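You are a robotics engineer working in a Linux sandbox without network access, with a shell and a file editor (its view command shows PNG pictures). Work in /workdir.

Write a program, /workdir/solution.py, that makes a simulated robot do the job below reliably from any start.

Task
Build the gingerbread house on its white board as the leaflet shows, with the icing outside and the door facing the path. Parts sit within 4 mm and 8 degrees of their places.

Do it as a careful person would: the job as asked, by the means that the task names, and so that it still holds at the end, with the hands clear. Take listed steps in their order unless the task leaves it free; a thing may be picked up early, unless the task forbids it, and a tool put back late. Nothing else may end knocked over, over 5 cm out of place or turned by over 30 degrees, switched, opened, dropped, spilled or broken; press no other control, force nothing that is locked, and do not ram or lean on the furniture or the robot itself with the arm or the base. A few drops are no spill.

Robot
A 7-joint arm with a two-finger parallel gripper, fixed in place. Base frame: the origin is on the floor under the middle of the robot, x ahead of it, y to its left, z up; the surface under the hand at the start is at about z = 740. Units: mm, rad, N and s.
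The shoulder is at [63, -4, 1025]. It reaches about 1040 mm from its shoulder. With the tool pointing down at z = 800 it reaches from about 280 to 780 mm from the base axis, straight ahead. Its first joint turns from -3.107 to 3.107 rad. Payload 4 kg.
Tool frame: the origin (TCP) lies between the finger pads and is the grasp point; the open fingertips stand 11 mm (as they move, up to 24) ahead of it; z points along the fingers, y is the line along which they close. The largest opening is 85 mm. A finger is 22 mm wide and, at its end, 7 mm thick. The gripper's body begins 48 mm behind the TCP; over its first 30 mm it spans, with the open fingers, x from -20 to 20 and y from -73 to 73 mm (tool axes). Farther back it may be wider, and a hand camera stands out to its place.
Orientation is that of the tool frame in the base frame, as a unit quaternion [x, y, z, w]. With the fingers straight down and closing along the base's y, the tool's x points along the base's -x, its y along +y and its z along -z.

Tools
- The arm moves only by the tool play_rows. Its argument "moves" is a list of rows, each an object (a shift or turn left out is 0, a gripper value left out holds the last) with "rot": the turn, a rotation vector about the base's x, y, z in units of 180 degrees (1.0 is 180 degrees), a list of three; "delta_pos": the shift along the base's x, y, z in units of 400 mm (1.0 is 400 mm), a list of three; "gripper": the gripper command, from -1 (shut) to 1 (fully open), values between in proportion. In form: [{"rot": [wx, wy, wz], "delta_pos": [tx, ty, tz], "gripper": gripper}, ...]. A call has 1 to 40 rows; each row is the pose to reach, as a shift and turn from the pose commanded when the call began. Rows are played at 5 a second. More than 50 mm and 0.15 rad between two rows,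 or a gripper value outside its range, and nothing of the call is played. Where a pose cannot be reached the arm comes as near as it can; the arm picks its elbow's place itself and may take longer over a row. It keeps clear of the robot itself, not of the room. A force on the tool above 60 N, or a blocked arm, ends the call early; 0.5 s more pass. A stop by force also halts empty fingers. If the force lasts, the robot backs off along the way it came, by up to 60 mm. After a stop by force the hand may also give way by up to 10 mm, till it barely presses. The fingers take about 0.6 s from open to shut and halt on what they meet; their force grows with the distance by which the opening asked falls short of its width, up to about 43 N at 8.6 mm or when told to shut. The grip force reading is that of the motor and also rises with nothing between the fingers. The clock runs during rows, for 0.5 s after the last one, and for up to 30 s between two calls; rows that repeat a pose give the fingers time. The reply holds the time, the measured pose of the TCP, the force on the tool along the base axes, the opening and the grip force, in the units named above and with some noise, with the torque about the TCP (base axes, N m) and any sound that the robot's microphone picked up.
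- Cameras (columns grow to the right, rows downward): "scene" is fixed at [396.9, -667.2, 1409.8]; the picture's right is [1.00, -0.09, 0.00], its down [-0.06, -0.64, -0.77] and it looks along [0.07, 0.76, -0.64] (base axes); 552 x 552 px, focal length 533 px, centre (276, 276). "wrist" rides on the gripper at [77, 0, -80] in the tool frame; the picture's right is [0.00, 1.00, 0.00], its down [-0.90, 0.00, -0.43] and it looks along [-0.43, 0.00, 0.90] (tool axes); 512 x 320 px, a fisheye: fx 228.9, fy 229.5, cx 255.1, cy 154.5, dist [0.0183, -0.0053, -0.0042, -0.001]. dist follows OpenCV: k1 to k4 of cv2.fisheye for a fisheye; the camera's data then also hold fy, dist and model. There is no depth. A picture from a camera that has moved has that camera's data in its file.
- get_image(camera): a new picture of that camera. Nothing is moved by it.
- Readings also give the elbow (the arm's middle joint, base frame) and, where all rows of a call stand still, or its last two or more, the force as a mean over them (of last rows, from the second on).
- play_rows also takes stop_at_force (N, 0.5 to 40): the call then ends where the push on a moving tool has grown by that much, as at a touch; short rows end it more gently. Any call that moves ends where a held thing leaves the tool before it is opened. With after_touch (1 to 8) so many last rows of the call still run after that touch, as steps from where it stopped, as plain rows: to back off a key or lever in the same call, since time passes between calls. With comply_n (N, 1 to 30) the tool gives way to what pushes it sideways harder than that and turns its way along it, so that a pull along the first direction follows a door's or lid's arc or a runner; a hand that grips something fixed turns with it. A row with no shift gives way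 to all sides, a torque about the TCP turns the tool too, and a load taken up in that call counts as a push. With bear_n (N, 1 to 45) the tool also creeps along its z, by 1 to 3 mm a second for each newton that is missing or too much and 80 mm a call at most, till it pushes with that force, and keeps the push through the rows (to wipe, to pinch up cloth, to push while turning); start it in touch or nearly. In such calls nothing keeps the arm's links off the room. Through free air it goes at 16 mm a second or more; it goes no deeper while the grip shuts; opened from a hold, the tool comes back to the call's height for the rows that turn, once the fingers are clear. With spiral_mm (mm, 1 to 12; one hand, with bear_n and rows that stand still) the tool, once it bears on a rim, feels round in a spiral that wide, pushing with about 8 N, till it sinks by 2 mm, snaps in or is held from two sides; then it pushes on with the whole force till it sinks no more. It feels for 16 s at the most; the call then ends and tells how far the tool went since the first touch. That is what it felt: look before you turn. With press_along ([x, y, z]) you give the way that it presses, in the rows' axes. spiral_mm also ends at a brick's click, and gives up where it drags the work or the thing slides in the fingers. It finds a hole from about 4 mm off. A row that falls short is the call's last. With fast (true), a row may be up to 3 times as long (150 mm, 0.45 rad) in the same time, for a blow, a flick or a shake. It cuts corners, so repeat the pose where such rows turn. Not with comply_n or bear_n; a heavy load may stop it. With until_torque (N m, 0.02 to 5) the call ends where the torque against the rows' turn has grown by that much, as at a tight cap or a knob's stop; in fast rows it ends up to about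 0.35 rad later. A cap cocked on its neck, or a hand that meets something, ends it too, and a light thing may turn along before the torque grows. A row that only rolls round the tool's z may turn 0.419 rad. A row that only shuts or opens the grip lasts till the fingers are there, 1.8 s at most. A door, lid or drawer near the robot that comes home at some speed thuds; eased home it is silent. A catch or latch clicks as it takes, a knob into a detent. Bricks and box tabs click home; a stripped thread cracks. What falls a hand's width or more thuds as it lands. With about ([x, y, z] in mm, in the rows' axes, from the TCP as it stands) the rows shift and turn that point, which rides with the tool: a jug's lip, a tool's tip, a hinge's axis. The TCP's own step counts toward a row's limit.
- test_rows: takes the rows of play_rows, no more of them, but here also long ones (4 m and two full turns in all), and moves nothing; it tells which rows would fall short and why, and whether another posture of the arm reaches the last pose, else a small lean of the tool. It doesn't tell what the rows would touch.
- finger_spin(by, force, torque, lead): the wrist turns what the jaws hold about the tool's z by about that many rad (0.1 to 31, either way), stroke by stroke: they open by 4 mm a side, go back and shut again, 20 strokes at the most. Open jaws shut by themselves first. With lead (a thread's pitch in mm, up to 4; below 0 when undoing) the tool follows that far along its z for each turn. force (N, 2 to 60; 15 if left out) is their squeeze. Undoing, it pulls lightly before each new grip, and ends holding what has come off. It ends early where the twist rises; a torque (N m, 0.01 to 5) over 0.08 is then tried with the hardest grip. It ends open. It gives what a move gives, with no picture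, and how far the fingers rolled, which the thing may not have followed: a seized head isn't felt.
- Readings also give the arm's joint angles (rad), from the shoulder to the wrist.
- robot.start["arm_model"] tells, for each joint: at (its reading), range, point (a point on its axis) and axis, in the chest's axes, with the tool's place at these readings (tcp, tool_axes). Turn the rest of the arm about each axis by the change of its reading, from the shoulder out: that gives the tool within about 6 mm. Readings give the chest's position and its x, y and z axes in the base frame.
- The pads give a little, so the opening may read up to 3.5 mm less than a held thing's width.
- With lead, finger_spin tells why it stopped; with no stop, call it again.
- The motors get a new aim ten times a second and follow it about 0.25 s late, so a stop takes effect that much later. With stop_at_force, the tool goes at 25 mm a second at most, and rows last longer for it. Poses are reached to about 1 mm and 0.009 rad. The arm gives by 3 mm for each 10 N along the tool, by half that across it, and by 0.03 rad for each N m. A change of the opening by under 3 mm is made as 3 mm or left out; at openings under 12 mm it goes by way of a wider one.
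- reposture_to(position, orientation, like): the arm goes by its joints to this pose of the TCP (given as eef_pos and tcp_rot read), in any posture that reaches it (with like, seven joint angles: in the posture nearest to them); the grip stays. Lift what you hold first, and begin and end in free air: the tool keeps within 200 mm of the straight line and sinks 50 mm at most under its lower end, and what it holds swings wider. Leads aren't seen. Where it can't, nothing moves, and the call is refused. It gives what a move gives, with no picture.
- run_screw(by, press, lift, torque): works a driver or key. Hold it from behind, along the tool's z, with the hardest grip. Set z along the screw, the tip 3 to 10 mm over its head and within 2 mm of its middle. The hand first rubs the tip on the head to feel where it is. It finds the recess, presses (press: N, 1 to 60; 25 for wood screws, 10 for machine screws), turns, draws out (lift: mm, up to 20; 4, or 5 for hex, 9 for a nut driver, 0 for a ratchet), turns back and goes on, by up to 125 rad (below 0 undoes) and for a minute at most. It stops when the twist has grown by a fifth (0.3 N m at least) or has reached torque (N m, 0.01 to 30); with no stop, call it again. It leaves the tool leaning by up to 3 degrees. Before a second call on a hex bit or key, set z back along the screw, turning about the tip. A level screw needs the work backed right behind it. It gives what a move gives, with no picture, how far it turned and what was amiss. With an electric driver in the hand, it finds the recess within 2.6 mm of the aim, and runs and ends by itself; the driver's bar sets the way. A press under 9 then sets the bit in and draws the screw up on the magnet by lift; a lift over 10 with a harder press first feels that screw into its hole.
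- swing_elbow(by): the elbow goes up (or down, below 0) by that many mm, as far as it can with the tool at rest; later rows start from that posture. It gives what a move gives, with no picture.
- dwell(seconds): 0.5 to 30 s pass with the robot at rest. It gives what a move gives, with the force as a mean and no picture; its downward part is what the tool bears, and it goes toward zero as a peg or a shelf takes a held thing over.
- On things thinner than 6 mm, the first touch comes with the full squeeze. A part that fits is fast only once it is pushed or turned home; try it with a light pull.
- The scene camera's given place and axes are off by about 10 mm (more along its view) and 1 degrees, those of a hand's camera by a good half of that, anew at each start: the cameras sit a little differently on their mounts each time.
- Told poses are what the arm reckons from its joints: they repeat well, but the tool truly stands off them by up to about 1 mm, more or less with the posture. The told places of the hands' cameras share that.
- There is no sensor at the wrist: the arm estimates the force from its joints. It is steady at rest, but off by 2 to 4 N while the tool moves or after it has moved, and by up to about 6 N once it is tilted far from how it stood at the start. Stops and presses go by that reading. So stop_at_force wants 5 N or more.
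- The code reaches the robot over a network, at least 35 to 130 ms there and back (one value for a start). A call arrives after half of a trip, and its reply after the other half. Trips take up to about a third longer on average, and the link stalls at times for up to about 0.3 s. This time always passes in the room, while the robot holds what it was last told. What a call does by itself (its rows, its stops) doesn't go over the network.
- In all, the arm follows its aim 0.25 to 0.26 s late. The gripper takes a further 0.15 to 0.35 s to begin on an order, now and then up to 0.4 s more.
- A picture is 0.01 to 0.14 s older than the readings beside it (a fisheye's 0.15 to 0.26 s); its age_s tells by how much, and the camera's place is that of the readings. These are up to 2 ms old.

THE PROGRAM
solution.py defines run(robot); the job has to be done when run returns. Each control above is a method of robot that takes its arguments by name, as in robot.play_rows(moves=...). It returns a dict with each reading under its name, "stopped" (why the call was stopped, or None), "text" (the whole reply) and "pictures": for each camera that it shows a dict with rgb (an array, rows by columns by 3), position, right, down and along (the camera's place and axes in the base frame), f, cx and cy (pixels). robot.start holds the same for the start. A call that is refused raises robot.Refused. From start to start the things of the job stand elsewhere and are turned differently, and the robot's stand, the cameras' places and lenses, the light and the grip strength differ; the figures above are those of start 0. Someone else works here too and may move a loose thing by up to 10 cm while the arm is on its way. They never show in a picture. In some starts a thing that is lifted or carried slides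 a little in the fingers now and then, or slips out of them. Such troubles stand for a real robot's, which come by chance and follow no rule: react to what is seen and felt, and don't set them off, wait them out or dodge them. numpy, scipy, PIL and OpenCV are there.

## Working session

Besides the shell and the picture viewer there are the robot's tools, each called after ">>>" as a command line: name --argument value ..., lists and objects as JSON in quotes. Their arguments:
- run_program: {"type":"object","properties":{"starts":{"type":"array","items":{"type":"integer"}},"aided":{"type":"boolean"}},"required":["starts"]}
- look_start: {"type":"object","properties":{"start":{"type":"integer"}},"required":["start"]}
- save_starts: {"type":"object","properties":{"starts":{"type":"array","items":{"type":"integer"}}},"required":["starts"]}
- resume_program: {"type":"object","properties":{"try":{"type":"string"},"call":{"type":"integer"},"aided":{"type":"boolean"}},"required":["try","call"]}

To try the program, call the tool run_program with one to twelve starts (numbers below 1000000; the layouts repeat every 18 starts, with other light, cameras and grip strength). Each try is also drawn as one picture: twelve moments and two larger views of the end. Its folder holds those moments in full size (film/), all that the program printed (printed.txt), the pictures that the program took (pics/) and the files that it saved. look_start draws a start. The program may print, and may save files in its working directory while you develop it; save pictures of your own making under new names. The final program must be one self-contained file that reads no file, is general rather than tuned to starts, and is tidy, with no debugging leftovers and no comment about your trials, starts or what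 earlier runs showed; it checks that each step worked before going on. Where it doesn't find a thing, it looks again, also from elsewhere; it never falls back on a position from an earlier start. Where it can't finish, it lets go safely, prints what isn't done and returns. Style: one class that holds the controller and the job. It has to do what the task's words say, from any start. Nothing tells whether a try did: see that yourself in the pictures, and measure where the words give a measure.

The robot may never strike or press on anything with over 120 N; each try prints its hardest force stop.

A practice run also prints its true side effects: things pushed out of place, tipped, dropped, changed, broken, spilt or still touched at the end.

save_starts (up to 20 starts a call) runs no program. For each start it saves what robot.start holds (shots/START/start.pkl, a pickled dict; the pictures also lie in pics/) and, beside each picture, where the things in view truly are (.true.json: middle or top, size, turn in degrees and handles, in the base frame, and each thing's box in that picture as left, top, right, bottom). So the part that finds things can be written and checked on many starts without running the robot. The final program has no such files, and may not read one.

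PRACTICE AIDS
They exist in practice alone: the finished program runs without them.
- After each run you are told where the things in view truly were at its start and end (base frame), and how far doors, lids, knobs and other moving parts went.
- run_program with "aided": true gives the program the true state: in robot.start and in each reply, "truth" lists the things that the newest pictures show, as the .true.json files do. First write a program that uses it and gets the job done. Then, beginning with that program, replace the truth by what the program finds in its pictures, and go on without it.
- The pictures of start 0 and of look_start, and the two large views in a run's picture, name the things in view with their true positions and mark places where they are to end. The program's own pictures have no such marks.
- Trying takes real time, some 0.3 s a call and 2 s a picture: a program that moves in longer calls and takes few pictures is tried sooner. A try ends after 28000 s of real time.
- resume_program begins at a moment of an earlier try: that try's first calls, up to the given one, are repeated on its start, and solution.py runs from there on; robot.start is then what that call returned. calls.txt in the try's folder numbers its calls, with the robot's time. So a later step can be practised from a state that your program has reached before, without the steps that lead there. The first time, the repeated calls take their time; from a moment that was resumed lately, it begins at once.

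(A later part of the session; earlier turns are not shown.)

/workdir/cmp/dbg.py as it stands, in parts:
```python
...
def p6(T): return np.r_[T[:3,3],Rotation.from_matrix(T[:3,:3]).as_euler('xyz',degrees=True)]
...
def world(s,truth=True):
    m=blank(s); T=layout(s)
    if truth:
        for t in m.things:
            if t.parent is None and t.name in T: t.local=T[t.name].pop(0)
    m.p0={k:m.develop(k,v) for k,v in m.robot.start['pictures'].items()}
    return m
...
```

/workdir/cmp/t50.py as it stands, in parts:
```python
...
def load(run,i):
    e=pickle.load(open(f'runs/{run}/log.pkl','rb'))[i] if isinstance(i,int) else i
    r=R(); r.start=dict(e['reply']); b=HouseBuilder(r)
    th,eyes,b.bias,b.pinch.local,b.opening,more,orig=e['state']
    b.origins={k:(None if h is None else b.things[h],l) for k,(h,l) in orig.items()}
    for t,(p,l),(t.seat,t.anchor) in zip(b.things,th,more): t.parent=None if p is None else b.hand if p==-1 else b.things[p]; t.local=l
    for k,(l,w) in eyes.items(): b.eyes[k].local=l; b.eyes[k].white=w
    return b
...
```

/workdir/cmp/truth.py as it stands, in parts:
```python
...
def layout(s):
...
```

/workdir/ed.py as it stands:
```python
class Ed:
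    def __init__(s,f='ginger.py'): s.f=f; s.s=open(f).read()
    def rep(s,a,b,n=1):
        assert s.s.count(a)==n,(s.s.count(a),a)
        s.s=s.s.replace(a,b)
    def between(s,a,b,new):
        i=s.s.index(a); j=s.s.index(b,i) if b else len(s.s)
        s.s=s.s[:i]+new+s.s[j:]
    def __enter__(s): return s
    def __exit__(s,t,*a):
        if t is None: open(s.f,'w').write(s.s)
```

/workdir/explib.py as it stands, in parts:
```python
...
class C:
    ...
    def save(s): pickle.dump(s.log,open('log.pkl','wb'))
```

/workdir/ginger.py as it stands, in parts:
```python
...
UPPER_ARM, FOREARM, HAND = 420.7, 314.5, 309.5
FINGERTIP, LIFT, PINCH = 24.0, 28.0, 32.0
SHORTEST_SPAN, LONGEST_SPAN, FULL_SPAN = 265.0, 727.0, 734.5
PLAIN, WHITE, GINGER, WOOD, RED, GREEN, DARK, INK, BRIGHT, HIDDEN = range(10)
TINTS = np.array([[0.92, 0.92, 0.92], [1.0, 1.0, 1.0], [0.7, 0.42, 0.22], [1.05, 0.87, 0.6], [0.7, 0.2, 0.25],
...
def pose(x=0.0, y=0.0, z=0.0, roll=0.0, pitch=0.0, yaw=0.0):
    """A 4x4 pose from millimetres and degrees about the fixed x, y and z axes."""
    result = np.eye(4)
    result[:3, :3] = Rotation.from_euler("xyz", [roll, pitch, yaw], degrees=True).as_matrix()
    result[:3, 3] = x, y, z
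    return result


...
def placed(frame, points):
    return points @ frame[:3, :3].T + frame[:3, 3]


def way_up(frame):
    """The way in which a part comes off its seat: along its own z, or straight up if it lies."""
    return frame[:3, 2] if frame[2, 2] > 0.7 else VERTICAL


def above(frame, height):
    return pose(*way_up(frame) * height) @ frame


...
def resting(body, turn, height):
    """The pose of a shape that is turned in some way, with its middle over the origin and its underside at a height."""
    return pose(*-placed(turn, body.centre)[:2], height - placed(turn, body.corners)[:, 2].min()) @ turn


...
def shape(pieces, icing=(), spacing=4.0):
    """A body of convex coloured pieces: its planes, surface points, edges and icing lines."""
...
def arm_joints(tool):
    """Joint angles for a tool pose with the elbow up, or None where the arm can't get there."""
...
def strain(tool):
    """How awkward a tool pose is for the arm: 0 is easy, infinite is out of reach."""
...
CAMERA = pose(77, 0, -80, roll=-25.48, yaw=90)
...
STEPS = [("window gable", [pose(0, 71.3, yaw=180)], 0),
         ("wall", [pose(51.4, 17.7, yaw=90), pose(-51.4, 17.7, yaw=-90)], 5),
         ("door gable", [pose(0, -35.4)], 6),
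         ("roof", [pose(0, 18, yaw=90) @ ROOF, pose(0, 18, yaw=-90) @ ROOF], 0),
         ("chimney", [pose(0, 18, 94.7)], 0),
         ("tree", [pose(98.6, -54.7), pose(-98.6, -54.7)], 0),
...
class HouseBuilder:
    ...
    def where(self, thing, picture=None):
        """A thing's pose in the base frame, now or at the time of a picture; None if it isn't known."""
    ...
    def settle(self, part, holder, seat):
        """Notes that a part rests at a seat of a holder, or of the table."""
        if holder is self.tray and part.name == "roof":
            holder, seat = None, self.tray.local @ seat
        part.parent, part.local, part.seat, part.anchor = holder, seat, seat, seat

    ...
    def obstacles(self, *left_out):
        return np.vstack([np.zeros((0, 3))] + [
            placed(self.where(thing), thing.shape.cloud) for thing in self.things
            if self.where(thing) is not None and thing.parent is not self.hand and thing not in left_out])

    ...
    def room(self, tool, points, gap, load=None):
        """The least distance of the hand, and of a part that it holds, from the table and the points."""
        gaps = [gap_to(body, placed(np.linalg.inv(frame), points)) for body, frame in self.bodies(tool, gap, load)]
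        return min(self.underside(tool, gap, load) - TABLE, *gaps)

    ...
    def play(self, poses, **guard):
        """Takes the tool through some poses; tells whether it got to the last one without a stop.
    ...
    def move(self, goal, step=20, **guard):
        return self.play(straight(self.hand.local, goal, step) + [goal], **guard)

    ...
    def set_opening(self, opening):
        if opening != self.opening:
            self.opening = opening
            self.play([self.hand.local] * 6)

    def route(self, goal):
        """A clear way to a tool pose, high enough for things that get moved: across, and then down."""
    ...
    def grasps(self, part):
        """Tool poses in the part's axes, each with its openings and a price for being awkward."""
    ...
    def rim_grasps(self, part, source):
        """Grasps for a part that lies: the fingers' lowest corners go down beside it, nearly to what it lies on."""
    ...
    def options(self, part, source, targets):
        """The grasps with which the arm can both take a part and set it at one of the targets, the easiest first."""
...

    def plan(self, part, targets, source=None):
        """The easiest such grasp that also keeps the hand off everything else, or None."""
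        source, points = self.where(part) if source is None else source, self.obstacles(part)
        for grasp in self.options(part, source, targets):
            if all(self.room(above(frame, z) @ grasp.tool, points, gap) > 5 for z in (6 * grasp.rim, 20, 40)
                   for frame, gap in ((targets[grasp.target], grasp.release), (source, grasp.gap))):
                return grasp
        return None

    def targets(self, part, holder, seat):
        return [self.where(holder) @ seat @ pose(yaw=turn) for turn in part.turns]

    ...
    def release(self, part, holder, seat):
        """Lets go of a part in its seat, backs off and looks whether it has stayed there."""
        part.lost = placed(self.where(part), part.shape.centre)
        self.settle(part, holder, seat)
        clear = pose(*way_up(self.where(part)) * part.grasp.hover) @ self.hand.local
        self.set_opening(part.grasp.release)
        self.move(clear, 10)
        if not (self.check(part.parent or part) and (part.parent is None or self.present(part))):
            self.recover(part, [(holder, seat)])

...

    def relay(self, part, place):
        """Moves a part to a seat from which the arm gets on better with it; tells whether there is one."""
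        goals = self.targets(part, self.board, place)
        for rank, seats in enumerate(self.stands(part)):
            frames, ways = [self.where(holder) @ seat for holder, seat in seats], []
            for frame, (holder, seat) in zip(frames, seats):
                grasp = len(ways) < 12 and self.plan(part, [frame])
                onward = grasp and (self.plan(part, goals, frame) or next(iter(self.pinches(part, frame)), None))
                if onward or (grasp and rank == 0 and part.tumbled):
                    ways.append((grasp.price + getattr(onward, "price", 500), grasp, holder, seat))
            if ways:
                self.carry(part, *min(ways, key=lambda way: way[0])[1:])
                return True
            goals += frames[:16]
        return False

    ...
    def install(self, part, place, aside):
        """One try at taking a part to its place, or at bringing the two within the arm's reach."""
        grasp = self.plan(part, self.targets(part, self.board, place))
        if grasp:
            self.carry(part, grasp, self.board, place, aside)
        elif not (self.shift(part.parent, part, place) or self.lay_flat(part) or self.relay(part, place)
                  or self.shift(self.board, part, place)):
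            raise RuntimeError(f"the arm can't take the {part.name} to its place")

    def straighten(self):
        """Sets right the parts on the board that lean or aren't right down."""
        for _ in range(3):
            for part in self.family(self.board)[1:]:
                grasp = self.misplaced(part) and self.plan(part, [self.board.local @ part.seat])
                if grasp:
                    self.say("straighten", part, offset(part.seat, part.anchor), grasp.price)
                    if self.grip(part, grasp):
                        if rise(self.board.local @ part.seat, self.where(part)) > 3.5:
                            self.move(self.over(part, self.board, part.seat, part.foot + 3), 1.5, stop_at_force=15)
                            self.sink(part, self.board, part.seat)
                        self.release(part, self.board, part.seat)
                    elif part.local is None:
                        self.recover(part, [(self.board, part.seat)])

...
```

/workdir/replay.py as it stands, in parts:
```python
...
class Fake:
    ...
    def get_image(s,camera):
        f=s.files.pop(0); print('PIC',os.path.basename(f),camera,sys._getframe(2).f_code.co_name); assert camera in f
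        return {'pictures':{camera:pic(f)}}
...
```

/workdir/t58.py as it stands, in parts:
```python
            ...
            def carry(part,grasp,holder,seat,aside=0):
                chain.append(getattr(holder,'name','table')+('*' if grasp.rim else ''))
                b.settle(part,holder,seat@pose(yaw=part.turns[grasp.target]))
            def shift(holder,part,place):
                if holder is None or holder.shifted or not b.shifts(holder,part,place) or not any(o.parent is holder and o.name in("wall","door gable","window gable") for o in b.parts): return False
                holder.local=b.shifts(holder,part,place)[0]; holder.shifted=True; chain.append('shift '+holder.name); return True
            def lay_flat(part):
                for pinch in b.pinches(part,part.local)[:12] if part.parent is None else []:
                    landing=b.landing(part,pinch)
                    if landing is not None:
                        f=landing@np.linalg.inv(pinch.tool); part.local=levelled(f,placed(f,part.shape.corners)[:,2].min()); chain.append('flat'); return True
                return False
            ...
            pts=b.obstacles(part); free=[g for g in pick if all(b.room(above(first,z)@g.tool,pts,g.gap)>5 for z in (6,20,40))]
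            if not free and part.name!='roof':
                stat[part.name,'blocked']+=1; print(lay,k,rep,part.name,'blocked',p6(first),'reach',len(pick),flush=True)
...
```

View /workdir/v/a.png

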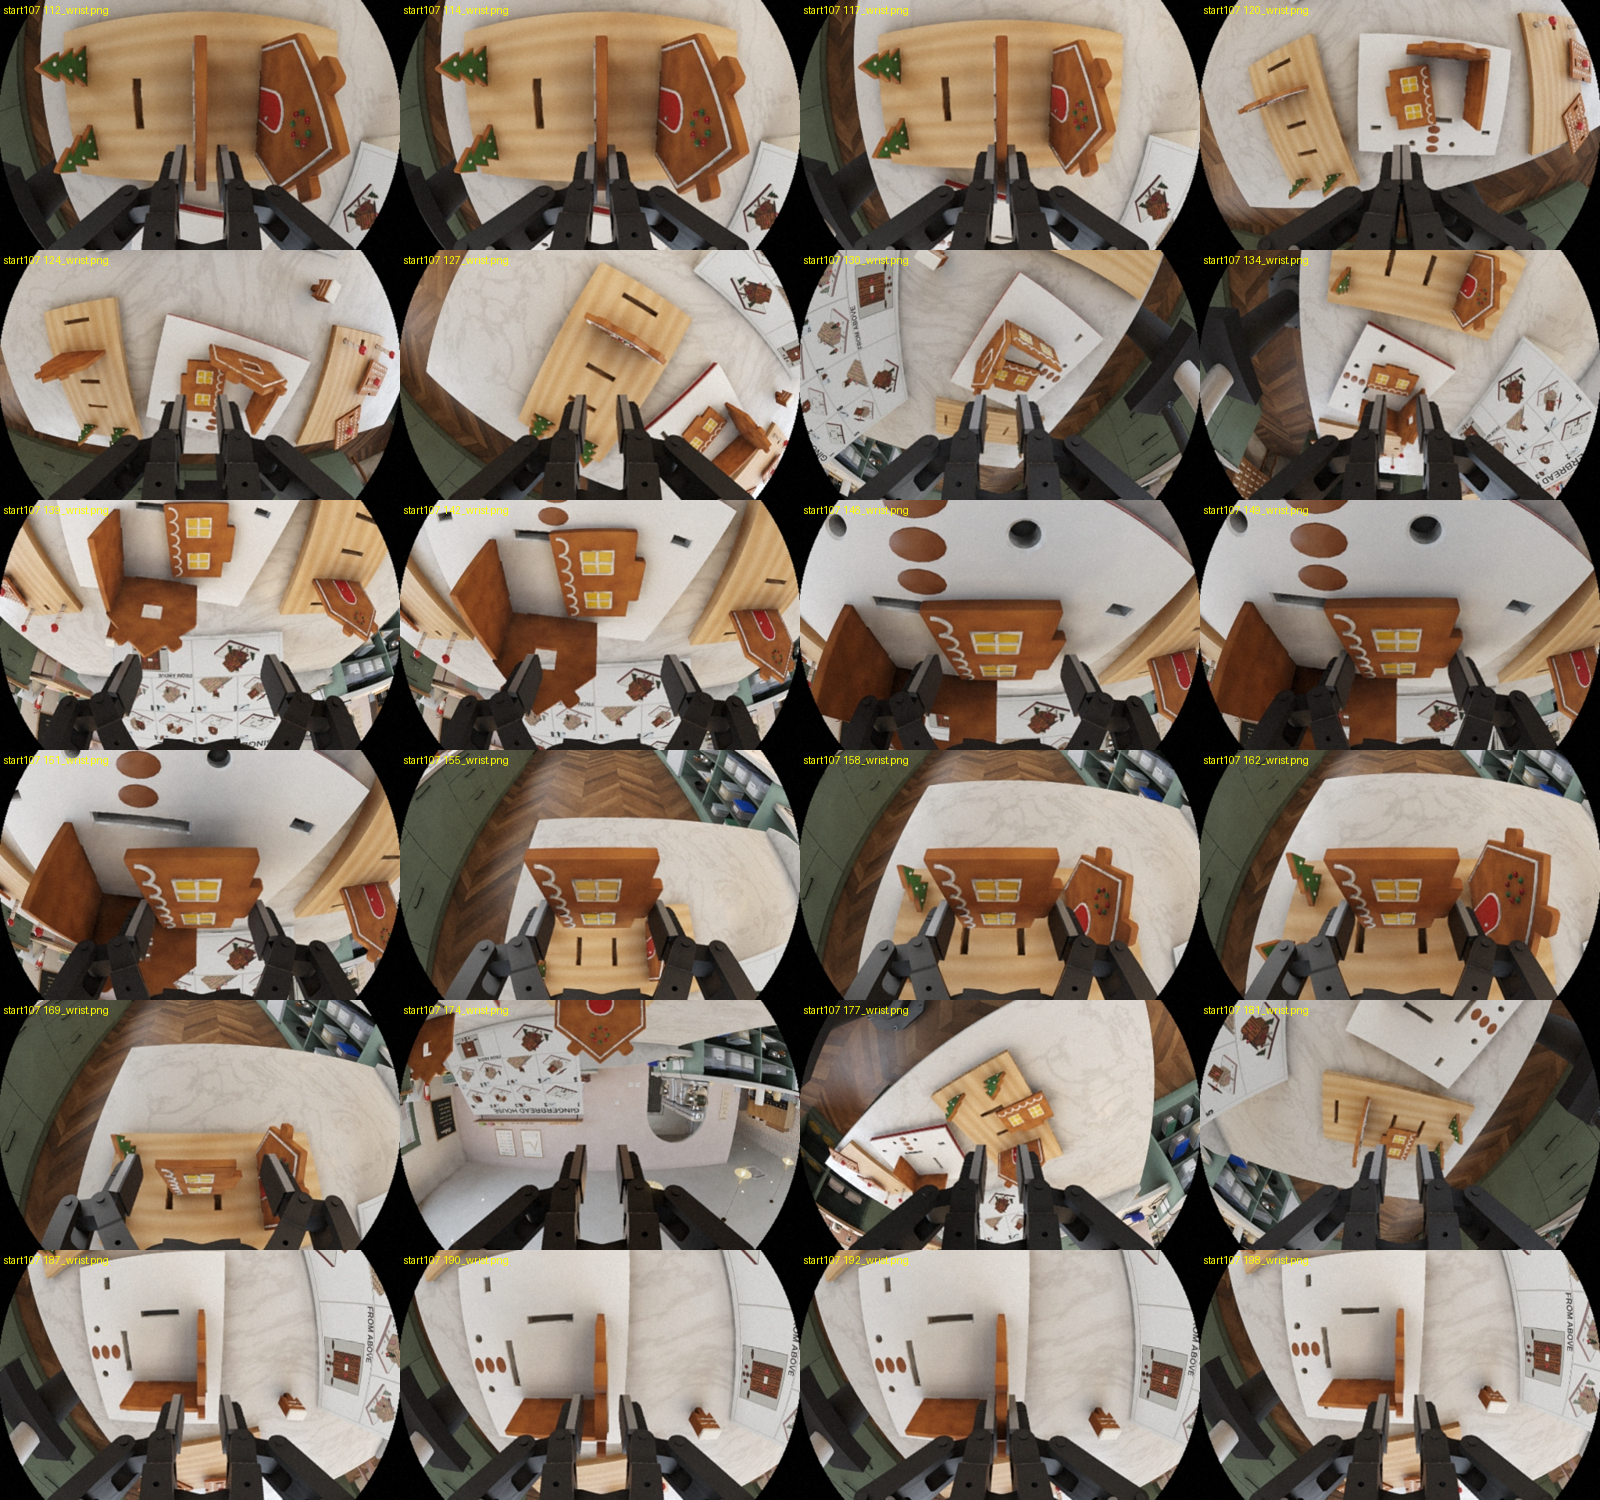

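View /workdir/v/b.png

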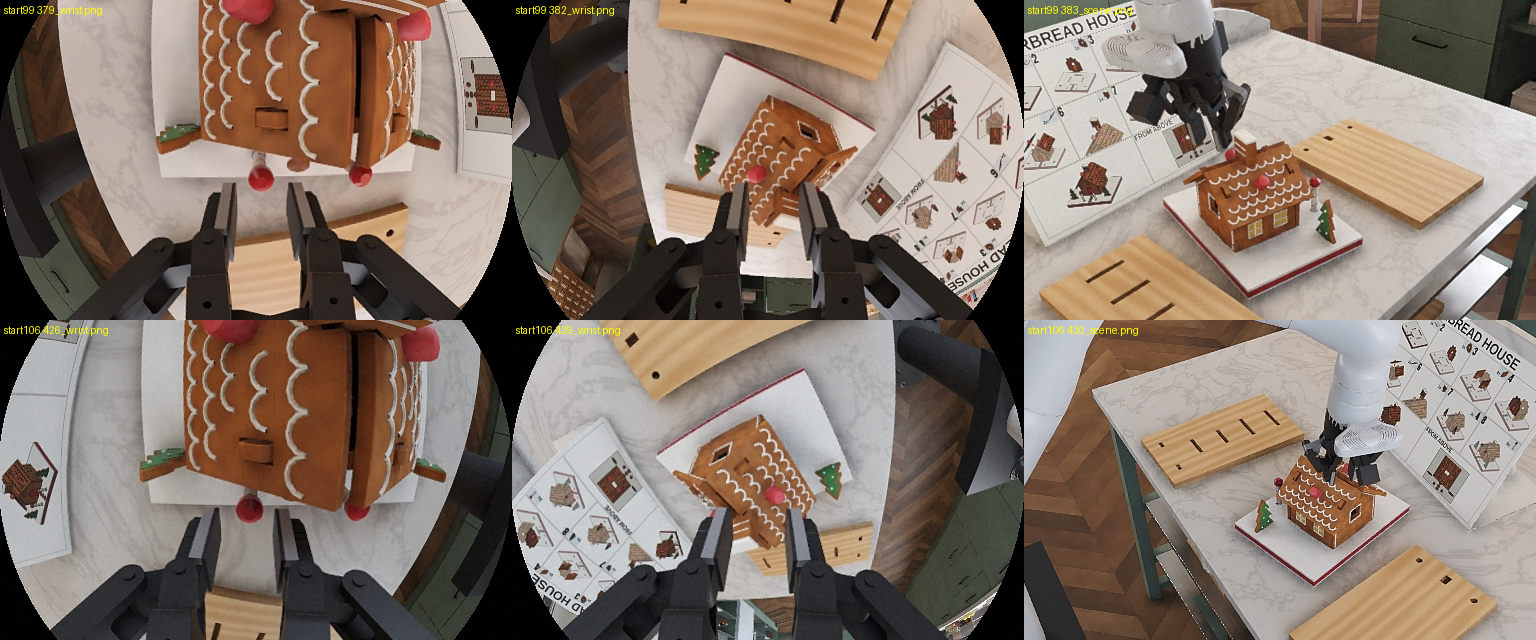

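```bash
cd /workdir; python -c "
from PIL import Image
import glob,json
import numpy as np
fs=sorted(glob.glob('runs/047_start107/pics/*_scene.png')); fs=[f for f in fs if 150<int(f[-13:-10])<186]; print(fs)
S=Image.new('RGB',(1536,1024))
for k,f in enumerate(fs[:5]): S.paste(Image.open(f).convert('RGB').crop((110,70,366,326)).resize((512,512),Image.LANCZOS),(k%3*512,k//3*512))
S.paste(Image.open('runs/047_start107/pics/169_wrist.png').convert('RGB').crop((150,130,350,320)).resize((512,486),Image.LANCZOS),(1024,512))
S.save('v/a.png')
for n in (162,169,174): d=json.load(open(f'runs/047_start107/pics/{n}_wrist.json')); d=d.get('camera',d) if isinstance(d.get('camera'),dict) else d; print(n,d['position'],d['along'])
"; sed -n 140,165p runs/047_start107/calls.txt | tr '\n' ';'
```

```text
['runs/047_start107/pics/152_scene.png', 'runs/047_start107/pics/156_scene.png', 'runs/047_start107/pics/159_scene.png', 'runs/047_start107/pics/163_scene.png', 'runs/047_start107/pics/170_scene.png', 'runs/047_start107/pics/175_scene.png', 'runs/047_start107/pics/182_scene.png']
162 [601.0, 326.3, 921.4] [-0.0055, 0.5738, -0.819]
169 [600.7, 324.9, 978.3] [-0.0055, 0.5798, -0.8147]
174 [466.7, 373.0, 877.6] [0.9639, 0.0118, 0.2662]
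140 274.8 s get_image;141 274.9 s get_image;142 276.1 s play_rows;143 278.8 s play_rows;144 280.0 s play_rows;145 282.1 s play_rows;146 284.3 s play_rows;147 284.3 s get_image;148 284.4 s get_image;149 287.3 s play_rows;150 296.3 s play_rows;151 298.3 s play_rows;152 298.3 s get_image;153 298.4 s get_image;154 304.3 s play_rows;155 304.4 s get_image;156 313.1 s play_rows;157 320.1 s play_rows;158 320.1 s get_image;159 320.3 s get_image;160 352.2 s play_rows;161 360.9 s play_rows;162 363.1 s play_rows;163 363.2 s get_image;164 364.3 s play_rows;165 367.1 s play_rows;
```

View /workdir/v/a.png

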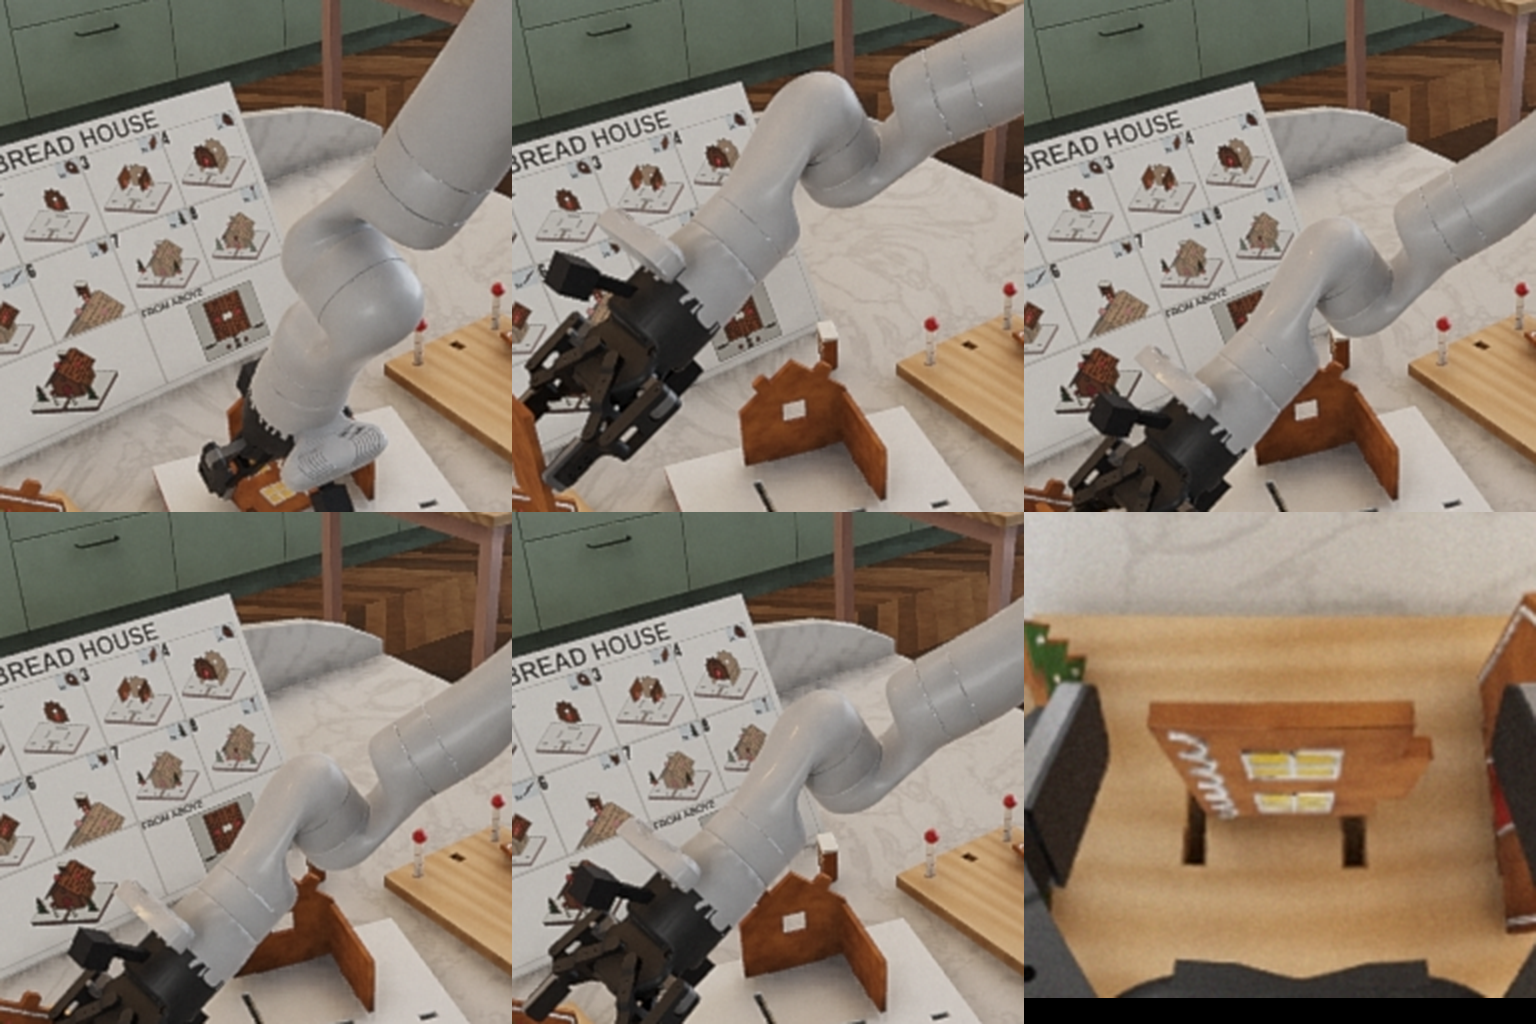

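```bash
cd /workdir; python -c "
from PIL import Image
S=Image.new('RGB',(1536,460))
for k,n in enumerate((170,175,182)): S.paste(Image.open(f'runs/047_start107/pics/{n}_scene.png').convert('RGB').crop((0,130,330,426)).resize((512,460),Image.LANCZOS),(k*512,0))
S.save('v/a.png')
"
```

```text
(no output)
```

View /workdir/v/a.png

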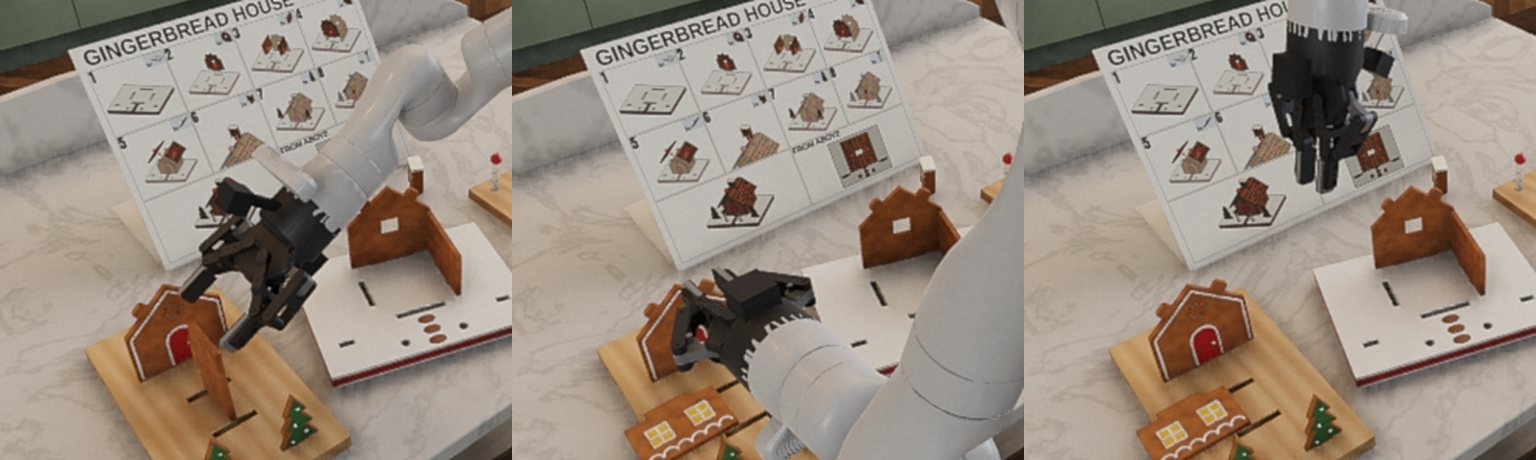

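```bash
cd /workdir; sed -n '/^def fingertip/,/^def cast/p' ginger.py; sed -n '/^def wall_shape/,/^def tree_shape/p' ginger.py; cat > t62.py <<'EOF'
from dbg import *
import time
def mk():
    b=world(17); b.settle(b.things[4],b.board,STEPS[0][1][0]); b.settle(b.things[6],b.board,STEPS[1][1][0])
    b.origins={4:(b.rack,pose(0,120)),6:(b.rack,pose(0,-60)),7:(b.rack,pose(0,0))}
    w=b.things[7]; w.parent=None; w.tumbled=True
    return b,w
b,w=mk(); place=STEPS[1][1][1]
print(p6(b.rack.local),p6(b.board.local))
for roll in (90,-90):
    w.local=pose(599,430,756,yaw=91)@resting(w.shape,pose(roll=roll),0)
    print('tab towards',-w.local[:3,2].round(1),'icing',-w.local[:3,1].round(1))
    pts=b.obstacles(w)
    for g in b.rim_grasps(w,w.local):
        t=w.local@g.tool
        print(p6(t),'strain',strain(t),strain(pose(z=70)@t),'room',[round(b.room(pose(z=z)@t,pts,g.gap),1) for z in (6,20,40)])
EOF
python t62.py
```

```text
def fingertip(gap):
    """How far the fingertips stand ahead of the TCP at an opening."""
    return FINGERTIP - 57 * (1 - np.sqrt(1 - ((gap / 2 - 5) / 57) ** 2))


def hand_shape(gap, fingers_only=False):
    """The gripper at an opening, with its camera and the wrist, in tool axes."""
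    half, tip = gap / 2, fingertip(gap)
    pieces = [box((-20, 20), (-75, 75), (-78, -48)),
              box((-38, 38), (-45, 45), [-100]) + box((-22, 22), (-70, 70), [-78]),
              turned([(47, -100), (47, -HAND - 46)], 9),
              box((66, 102), (-14, 14), (-120, -80)) + box([38], (-14, 14), (-132, -103)),
              box((-57, -30), (-20, 20), (-128, -84)), box((0, 83), (-47, 47), (-166, -138))]
    for s in (-1, 1):
        pieces.append(box((-11, 11), (s * half, s * (half + 7)), (tip, tip - 37.5))
                      + box((-11, 11), [s * (half + 14)], (tip - 6.5, tip - 37.5)))
        pieces.append(box((-14, 14), (s * (half + 2), s * (half + 15)), [tip - 28])
                      + box((-20, 20), (s * (half + 4), s * (half + 37 - 0.13 * gap)), [tip - 44])
                      + box((-20, 20), (s * 8, s * (64 + 0.13 * gap)), [-65]))
    return shape([(HIDDEN, piece) for piece in (pieces[:1] + pieces[6:] if fingers_only else pieces)], spacing=40)


def cast(body, origin, rays):
def wall_shape():
    windows = [(WHITE, box((x - 12.5, x + 12.5), (-4, -3), (16.5, 41.5))) for x in (-22.5, 22.5)]
    scallops = [piped(arc(x, 58, 7.5, 200, 340, 5)) for x in np.arange(-37.5, 38, 15)]
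    return shape([(GINGER, box((-49, 49), (-3.5, 3.5), (0, 63))), tab(24)] + windows, scallops)


def tree_shape():
[620.  375.  756.4   0.    0.  -90. ] [ 602.  110.  760.    0.    0. -107.]
tab towards [-1. -0. -0.] icing [ 0.  0. -1.]
[598.96 432.27 775.76 180.   -30.    91.  ] strain 0.0 0.0 room [np.float64(1.4), np.float64(1.5), np.float64(1.7)]
[599.04 427.73 775.76 180.    30.    91.  ] strain inf inf room [np.float64(8.3), np.float64(12.0), np.float64(13.9)]
[599.04 427.52 775.73 180.   -45.    91.  ] strain 0.0 0.0 room [np.float64(1.2), np.float64(1.2), np.float64(1.3)]
[598.96 432.48 775.73 180.    45.    91.  ] strain inf inf room [np.float64(7.7), np.float64(17.5), np.float64(20.5)]
[599.12 422.94 774.48 180.   -60.    91.  ] strain 0.0 0.0 room [np.float64(1.0), np.float64(1.0), np.float64(1.0)]
[598.88 437.06 774.48 180.    60.    91.  ] strain inf inf room [np.float64(-7.9), np.float64(6.1), np.float64(20.7)]
[599.   430.   772.21 180.     0.    91.  ] strain 3.12156527240554 7.881137270171575 room [np.float64(2.0), np.float64(2.1), np.float64(5.1)]
[ 599.04  427.73  775.76 -180.    -30.    -89.  ] strain inf inf room [np.float64(8.3), np.float64(12.0), np.float64(13.9)]
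[ 598.96  432.27  775.76 -180.     30.    -89.  ] strain 0.0 0.0 room [np.float64(1.4), np.float64(1.5), np.float64(1.7)]
[ 598.96  432.48  775.73 -180.    -45.    -89.  ] strain inf inf room [np.float64(7.7), np.float64(17.5), np.float64(20.5)]
[ 599.04  427.52  775.73 -180.     45.    -89.  ] strain 0.0 0.0 room [np.float64(1.2), np.float64(1.2), np.float64(1.3)]
[ 598.88  437.06  774.48 -180.    -60.    -89.  ] strain inf inf room [np.float64(7.4), np.float64(18.5), np.float64(20.7)]
[ 599.12  422.94  774.48 -180.     60.    -89.  ] strain 0.0 0.0 room [np.float64(-12.3), np.float64(-6.1), np.float64(1.0)]
[ 599.    430.    772.21 -180.      0.    -89.  ] strain 3.12156527240554 7.881137270171575 room [np.float64(2.0), np.float64(2.1), np.float64(5.1)]
tab towards [ 1.  0. -0.] icing [0. 0. 1.]
[599.04 427.73 775.26 180.   -30.   -89.  ] strain inf inf room [np.float64(8.2), np.float64(12.0), np.float64(13.6)]
[598.96 432.27 775.26 180.    30.   -89.  ] strain 0.0 0.0 room [np.float64(1.3), np.float64(1.5), np.float64(1.7)]
[598.96 432.48 775.23 180.   -45.   -89.  ] strain inf inf room [np.float64(7.4), np.float64(17.1), np.float64(20.5)]
[599.04 427.52 775.23 180.    45.   -89.  ] strain 0.0 0.0 room [np.float64(1.2), np.float64(1.3), np.float64(1.3)]
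[598.88 437.06 773.98 180.   -60.   -89.  ] strain inf inf room [np.float64(7.0), np.float64(18.3), np.float64(20.7)]
[599.12 422.94 773.98 180.    60.   -89.  ] strain 0.0 0.0 room [np.float64(-12.3), np.float64(-6.4), np.float64(1.0)]
[599.   430.   771.71 180.     0.   -89.  ] strain 3.101651166722994 7.831724941906694 room [np.float64(1.9), np.float64(2.1), np.float64(5.1)]
[ 598.96  432.27  775.26 -180.    -30.     91.  ] strain 0.0 0.0 room [np.float64(1.3), np.float64(1.5), np.float64(1.7)]
[ 599.04  427.73  775.26 -180.     30.     91.  ] strain inf inf room [np.float64(8.2), np.float64(12.0), np.float64(13.6)]
[ 599.04  427.52  775.23 -180.    -45.     91.  ] strain 0.0 0.0 room [np.float64(1.2), np.float64(1.3), np.float64(1.3)]
[ 598.96  432.48  775.23 -180.     45.     91.  ] strain inf inf room [np.float64(7.4), np.float64(17.1), np.float64(20.5)]
[ 599.12  422.94  773.98 -180.    -60.     91.  ] strain 0.0 0.0 room [np.float64(1.1), np.float64(1.0), np.float64(1.0)]
[ 598.88  437.06  773.98 -180.     60.     91.  ] strain inf inf room [np.float64(-8.4), np.float64(5.6), np.float64(20.7)]
[ 599.    430.    771.71 -180.      0.     91.  ] strain 3.101651166722994 7.831724941906694 room [np.float64(1.9), np.float64(2.1), np.float64(5.1)]
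```

```bash
cd /workdir; cat > t63.py <<'EOF'
from dbg import *
import json
exec(open('t62.py').read().split('b,w=mk()')[0])
b,w=mk(); place=STEPS[1][1][1]
def tool(n):
    d=json.load(open(f'runs/047_start107/pics/{n}_wrist.json')); d=d.get('camera',d) if isinstance(d.get('camera'),dict) else d
    T=np.eye(4); T[:3,:3]=Rotation.from_matrix(np.c_[d['right'],d['down'],d['along']]).as_matrix(); T[:3,3]=d['position']; return T@np.linalg.inv(CAMERA)
A,B=tool(169),tool(174); print(p6(tool(162)),p6(A),p6(B),arm_joints(A),arm_joints(B))
for yaw in (0,180):
  for turn in w.stands:
    f=pose(600,375,756,yaw=yaw)@resting(w.shape,turn,0)
    if -f[0,2]>0 and -f[1,1]<0: w.local=f
print(p6(w.local))
g=b.plan(w,b.targets(w,b.board,place)); print(g.price,p6(g.tool),p6(w.local@g.tool))
for g in b.options(w,w.local,b.targets(w,b.board,place))[:400:8]:
    pts=b.obstacles(w); t=b.targets(w,b.board,place)[0]
    print(round(g.price),p6(g.tool)[[0,2,4,5]],'down',(w.local@g.tool)[2,2].round(2),[round(min(b.room(above(fr,z)@g.tool,pts,gap) for z in (0,20,40))) for fr,gap in ((t,g.release),(w.local,g.gap))])
b.hand.local=A; b.reply=dict(b.reply); b.reply['finger_gap']=22; b.reply['joint angles']=arm_joints(A)
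g=b.plan(w,b.targets(w,b.board,place))
legs=b.route(above(w.local,g.hover)@g.tool); own=placed(w.local,w.shape.cloud)
print(len(legs[0]),p6(legs[0][-1])); print([round(b.room(t,own,22)) for t in legs[0]])
EOF
python t63.py
```

```text
[ 600.1   358.    814.99 -178.87  -60.49   88.78] [ 600.18  357.39  872.13 -179.59  -60.92   89.9 ] [ 558.89  374.26  939.47 -178.86   79.96 -178.23] [ 0.16  0.97  0.    1.47 -1.33  1.1   2.34] [1.09 0.88 0.   1.96 1.99 1.26 0.29]
[626.5  375.25 805.     0.   -90.     0.  ]
27.322856451353932 [ 35.08   0.    68.82 180.   -10.   180.  ] [557.68 375.25 840.08 180.    80.   180.  ]
1 [ -0.  62.   0. 180.] down -0.0 [30, -37]
17 [  2.08  70.82 -10.   180.  ] down -0.17 [32, -19]
27 [ 30.92  68.82  10.   180.  ] down 0.17 [30, -25]
33 [ 17.9   68.28  20.   180.  ] down 0.34 [24, -83]
44 [ 6.   60.39 30.   -0.  ] down -0.5 [24, 1]
54 [ 6.   69.39 30.   -0.  ] down -0.5 [25, -3]
61 [-14.29  66.19  40.    -0.  ] down -0.64 [9, -8]
70 [  9.19  57.71 -50.   180.  ] down -0.77 [24, 23]
79 [10.39 65.   60.   -0.  ] down -0.87 [21, 26]
88 [43.39 63.   60.   -0.  ] down -0.87 [32, 40]
45 [ 557.68  375.25  940.08 -180.     80.   -180.  ]
[21, 40, 40, 40, 40, 40, 40, 40, 40, 40, 40, 40, 40, 40, 40, 40, 40, 38, 35, 32, 31, 31, 33, 36, 40, 40, 40, 40, 40, 40, 40, 40, 40, 40, 40, 40, 40, 40, 40, 40, 40, 40, 40, 40, 40]<sys>:0: UserWarning: Gimbal lock detected. Setting third angle to zero since it is not possible to uniquely determine all angles.
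```

```bash
cd /workdir; cat > solution.py <<'EOF'
import sys
sys.path.insert(0,'/workdir')
def run(robot):
    import json,os
    os.chdir0=os.getcwd()
    from dbg import Q,layout,pose,resting,above,STEPS,p6,np
    b=Q(robot); T=layout(17)
    for t in b.things:
        if t.parent is None and t.name in T: t.local=T[t.name].pop(0)
    b.settle(b.things[4],b.board,STEPS[0][1][0]); b.settle(b.things[6],b.board,STEPS[1][1][0])
    w=b.things[7]; w.parent=None; w.tumbled=True; w.local=pose(600,375,756)@resting(w.shape,pose(pitch=-90),0); b.opening=22
    g=b.plan(w,b.targets(w,b.board,STEPS[1][1][1])); way=b.route(above(w.local,g.hover)@g.tool)[0]
    robot.get_image(camera='scene')
    for k in range(0,len(way),9):
        b.play(way[k:k+9]); robot.get_image(camera='scene'); print(k,p6(b.hand.local).round(),np.round(b.reply['joint angles'],1))
EOF
```

```text
(no output)
```

>>> resume_program --try "047_start107" --call 149

```text
start 107: the program ran to its end; ended at 301 s after 11 calls; force stops 0; side effects: none; picture: runs/048_start107/film.png
truly, at the start (base frame, mm): slotted house board middle [602.0, 110.0, 750.0], turned -107.0 degrees; gingerbread window gable middle [740.0, 375.0, 807.0], turned -90.0 degrees; gingerbread door gable middle [680.0, 375.0, 807.0], turned -90.0 degrees; gingerbread wall middle [620.0, 375.0, 783.0], turned -90.0 degrees; gingerbread roof middle [616.0, -282.0, 766.0], turned 76.0 degrees; gingerbread fir tree middle [500.0, 417.0, 784.0], turned -90.0 degrees; peppermint stick middle [705.0, -124.0, 781.0], turned -91.0 degrees; gingerbread wall middle [560.0, 375.0, 783.0], turned -90.0 degrees; gingerbread roof middle [463.0, -252.0, 768.0], turned -152.0 degrees; gingerbread fir tree middle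 [500.0, 333.0, 784.0], turned -90.0 degrees; peppermint stick middle [702.0, -244.0, 781.0], turned -91.0 degrees; gingerbread chimney middle [789.0, -42.0, 767.0], turned 155.0 degrees; roof rack middle [579.0, -180.0, 748.0], turned -91.0 degrees
truly, at the end (base frame, mm): slotted house board middle [602.0, 110.0, 750.0], turned -107.0 degrees; gingerbread window gable middle [671.0, 89.0, 811.0], turned 73.0 degrees; gingerbread door gable middle [680.0, 375.0, 807.0], turned -90.0 degrees; gingerbread wall middle [599.0, 430.0, 759.0], turned 91.0 degrees; gingerbread roof middle [616.0, -282.0, 766.0], turned 76.0 degrees; gingerbread fir tree middle [500.0, 417.0, 784.0], turned -90.0 degrees; peppermint stick middle [705.0, -124.0, 781.0], turned -91.0 degrees; gingerbread wall middle [605.0, 56.0, 787.0], turned -17.0 degrees; gingerbread roof middle [463.0, -252.0, 768.0], turned -152.0 degrees; gingerbread chimney middle [789.0, -42.0, 767.0], turned 155.0 degrees; wall rack middle [620.0, 375.0, 748.0], turned -90.0 degrees
0 [ 504.  345.  909. -165.  -44.   89.] [-0.2  0.9 -0.8  1.5 -0.2  0.9  1.4]
9 [ 378.  212.  808. -153.   -4.  106.] [ 0.2  0.9 -0.5  1.6  0.2  1.2  1.2]
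18 [ 427.   96.  823. -151.   34.  132.] [ 0.5  0.8 -0.2  1.7  0.7  1.3  1. ]
27 [ 550.  164.  894. -156.   65.  163.] [ 0.9  0.9 -0.   1.8  1.3  1.3  0.7]
36 [ 557.  374.  939.  180.   80. -180.] [ 1.1  0.9 -0.   2.   2.   1.3  0.3]
```

```bash
cd /workdir; cp old/solution_047.py solution.py; python -c "
from PIL import Image
import glob
fs=sorted(glob.glob('runs/048_start107/pics/*_scene.png'))[-6:]; print(fs)
S=Image.new('RGB',(1290,774))
for k,f in enumerate(fs): S.paste(Image.open(f).convert('RGB').crop((0,130,330,426)).resize((430,387),Image.LANCZOS),(k%3*430,k//3*387))
S.save('v/a.png')
"
```

```text
['runs/048_start107/pics/180_scene.png', 'runs/048_start107/pics/182_scene.png', 'runs/048_start107/pics/184_scene.png', 'runs/048_start107/pics/186_scene.png', 'runs/048_start107/pics/188_scene.png', 'runs/048_start107/pics/190_scene.png']
```

View /workdir/v/a.png

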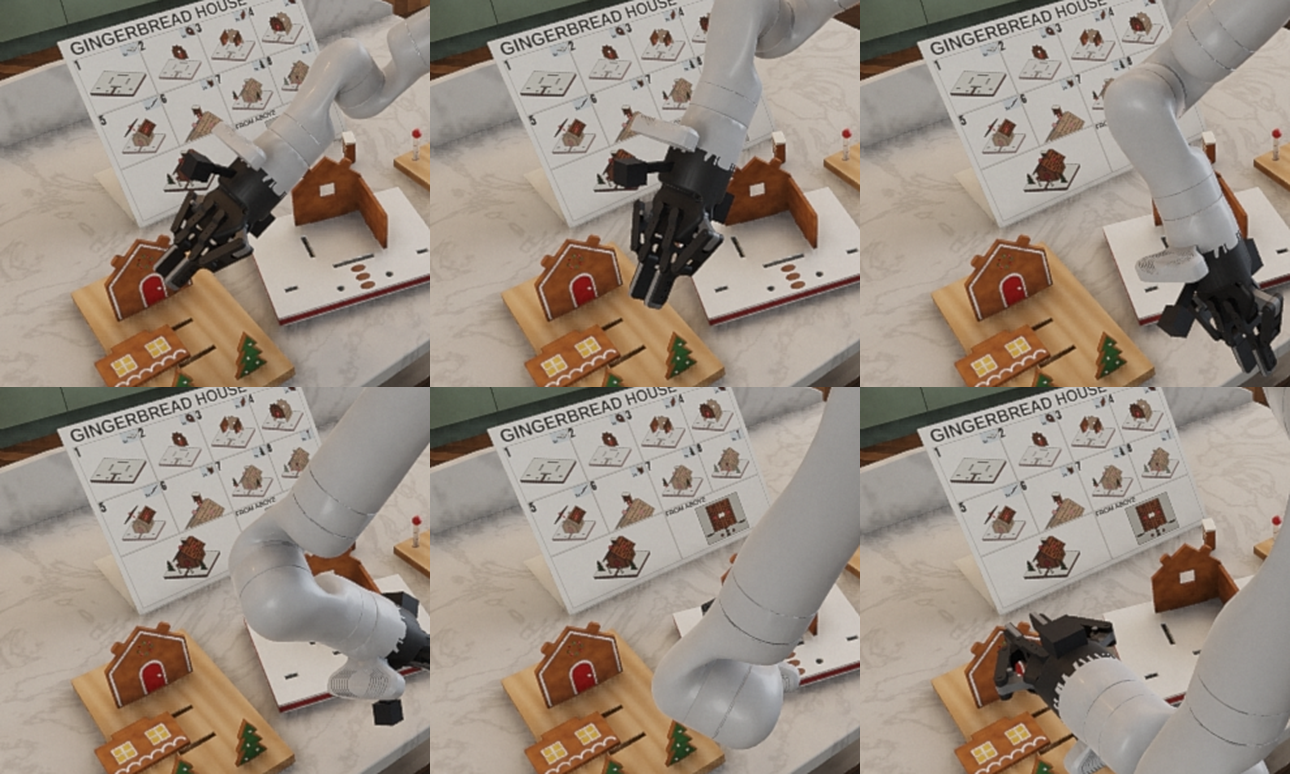

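```bash
cd /workdir; cat >> t63.py <<'EOF'
print('room at hover',[(g,round(b.room(A,own,g),1)) for g in (85,60,40,22,0)], [(z,round(b.room(pose(z=z)@A,own,22),1)) for z in (10,20,30,40)])
EOF
python t63.py 2>/dev/null | tail -1
```

```text
room at hover [(85, np.float64(11.6)), (60, np.float64(3.3)), (40, np.float64(-0.8)), (22, np.float64(-2.2)), (0, np.float64(-2.1))] [(10, np.float64(5.7)), (20, np.float64(12.6)), (30, np.float64(20.7)), (40, np.float64(29.4))]
```

```bash
cd /workdir; python - <<'EOF'
from ed import Ed
with Ed() as e:
    e.rep('''        """Lets go of a part in its seat, backs off and looks whether it has stayed there."""
''','''        """Lets go of a part in its seat, backs off till the fingers may shut, and looks whether it has stayed."""
''')
    e.rep('''        clear = pose(*way_up(self.where(part)) * part.grasp.hover) @ self.hand.local
        self.set_opening(part.grasp.release)
        self.move(clear, 10)
''','''        own = placed(self.where(part), part.shape.cloud)
        for height in part.grasp.hover + np.arange(0, 61, 10):
            clear = pose(*way_up(self.where(part)) * height) @ self.hand.local
            if self.room(clear, own, 0) > 15:
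                break
        self.set_opening(part.grasp.release)
        self.move(clear, 10)
''')
    e.between('''    def plan(self, part, targets, source=None):''','''    def targets(''','''    def plan(self, part, targets, source=None, margin=ROOMY):
        """The easiest such grasp that also keeps the hand off everything else, or None."""
        source, points = self.where(part) if source is None else source, self.obstacles(part)
        for grasp in self.options(part, source, targets):
            ends = (targets[grasp.target], grasp.release, ROOMY), (source, grasp.gap, margin)
            if all(self.room(above(frame, z) @ grasp.tool, points, gap) > least
                   for z in (6 * grasp.rim, 20, 40) for frame, gap, least in ends):
                return grasp
        return None

''')
    e.rep('''FINGERTIP, LIFT, PINCH = 24.0, 28.0, 32.0
''','''FINGERTIP, LIFT, PINCH = 24.0, 28.0, 32.0
ROOMY, TIGHT = 5.0, 0.3
''')
    e.rep("    def relay(self, part, place):","    def relay(self, part, place, margin):")
    e.rep("grasp = len(ways) < 12 and self.plan(part, [frame])","grasp = len(ways) < 12 and self.plan(part, [frame], margin=margin)")
    e.between('''        grasp = self.plan(part, self.targets(part, self.board, place))
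        if grasp:
            self.carry(part, grasp, self.board, place, aside)''','''    def straighten(''','''        for margin in (ROOMY, TIGHT)[:1 + part.tumbled]:
            grasp = self.plan(part, self.targets(part, self.board, place), margin=margin)
            if grasp:
                self.carry(part, grasp, self.board, place, aside)
            if grasp or self.shift(part.parent, part, place) or self.lay_flat(part) or self.relay(part, place, margin):
                return
        if not (self.plan(part, [self.where(part)]) and self.shift(self.board, part, place)):
            raise RuntimeError(f"the arm can't take the {part.name} to its place")

''')
with Ed('t58.py') as e:
    e.rep("            if not free and part.name!='roof':","            if False:")
EOF
cat > t64.py <<'EOF'
# does the release height change for the ordinary grasps?
from dbg import *
b=world(0)
for part in {p.name:p for p in b.parts}.values():
    own=part.shape.cloud+[0,0,800]; r=[b.room(pose(z=800+g.hover)@g.tool,own,0) for g in b.grasps(part) if abs(g.tool[2,2])>.7]
    print(part.name,np.round([min(r),np.median(r)],1))
EOF
python t64.py
(OMP_NUM_THREADS=1 OPENBLAS_NUM_THREADS=1 timeout 570 python t58.py wall 3 > t58_new.txt 2>&1 &
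OMP_NUM_THREADS=1 OPENBLAS_NUM_THREADS=1 timeout 570 python t58.py gable,tree,stick,chimney 4 > t58_new2.txt 2>&1 ; wait); for f in t58_new.txt t58_new2.txt; do grep -v LAY $f | cut -c1-200; grep LAY $f | tail -1; done
```

```text
window gable [ 6.5 10.6]
door gable [ 6.5 10.6]
wall [ 7.9 15. ]
tree [ 7.4 11.7]
roof [15.1 19.3]
chimney [10.1 12.6]
stick [10.1 16.1]
2 6 1 wall stuck [] [422.4 352.5 758.9  90.    0.   87.8] reach 11 free 0 27s
4 6 1 wall stuck [] [551.8 334.6 758.5 -90.    0.   97.3] reach 12 free 0 47s
6 6 0 wall stuck [] [ 501.3   68.6  763.3  -90.     0.  -130.8] reach 10 free 0 32s
7 6 1 wall stuck [] [499.4 154.1 764.4  90.    0.   -9.2] reach 6 free 0 59s
LAY 6 [(('wall', 'ok'), 25), (('wall', 'stuck'), 3)] 457
0 8 1 tree stuck ['shift board'] [368.6 471.9 759.9  90.    0.  149.5] reach 1 free 1 27s
slow stick ['table*', 'board*'] 86
0 14 0 stick stuck [] [604.2   8.6 748.5  90.    0.  175.9] reach 14 free 0 53s
1 9 1 tree stuck [] [594.8 255.8 763.3  90.    0.  -15.9] reach 10 free 0 16s
slow stick ['table*', 'board*'] 123
slow stick ['table*', 'board*'] 91
LAY 0 [(('chimney', 'ok'), 2), (('door gable', 'ok'), 2), (('stick', 'ok'), 3), (('stick', 'stuck'), 1), (('tree', 'ok'), 3), (('tree', 'stuck'), 1), (('window gable', 'ok'), 2)] 229
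```

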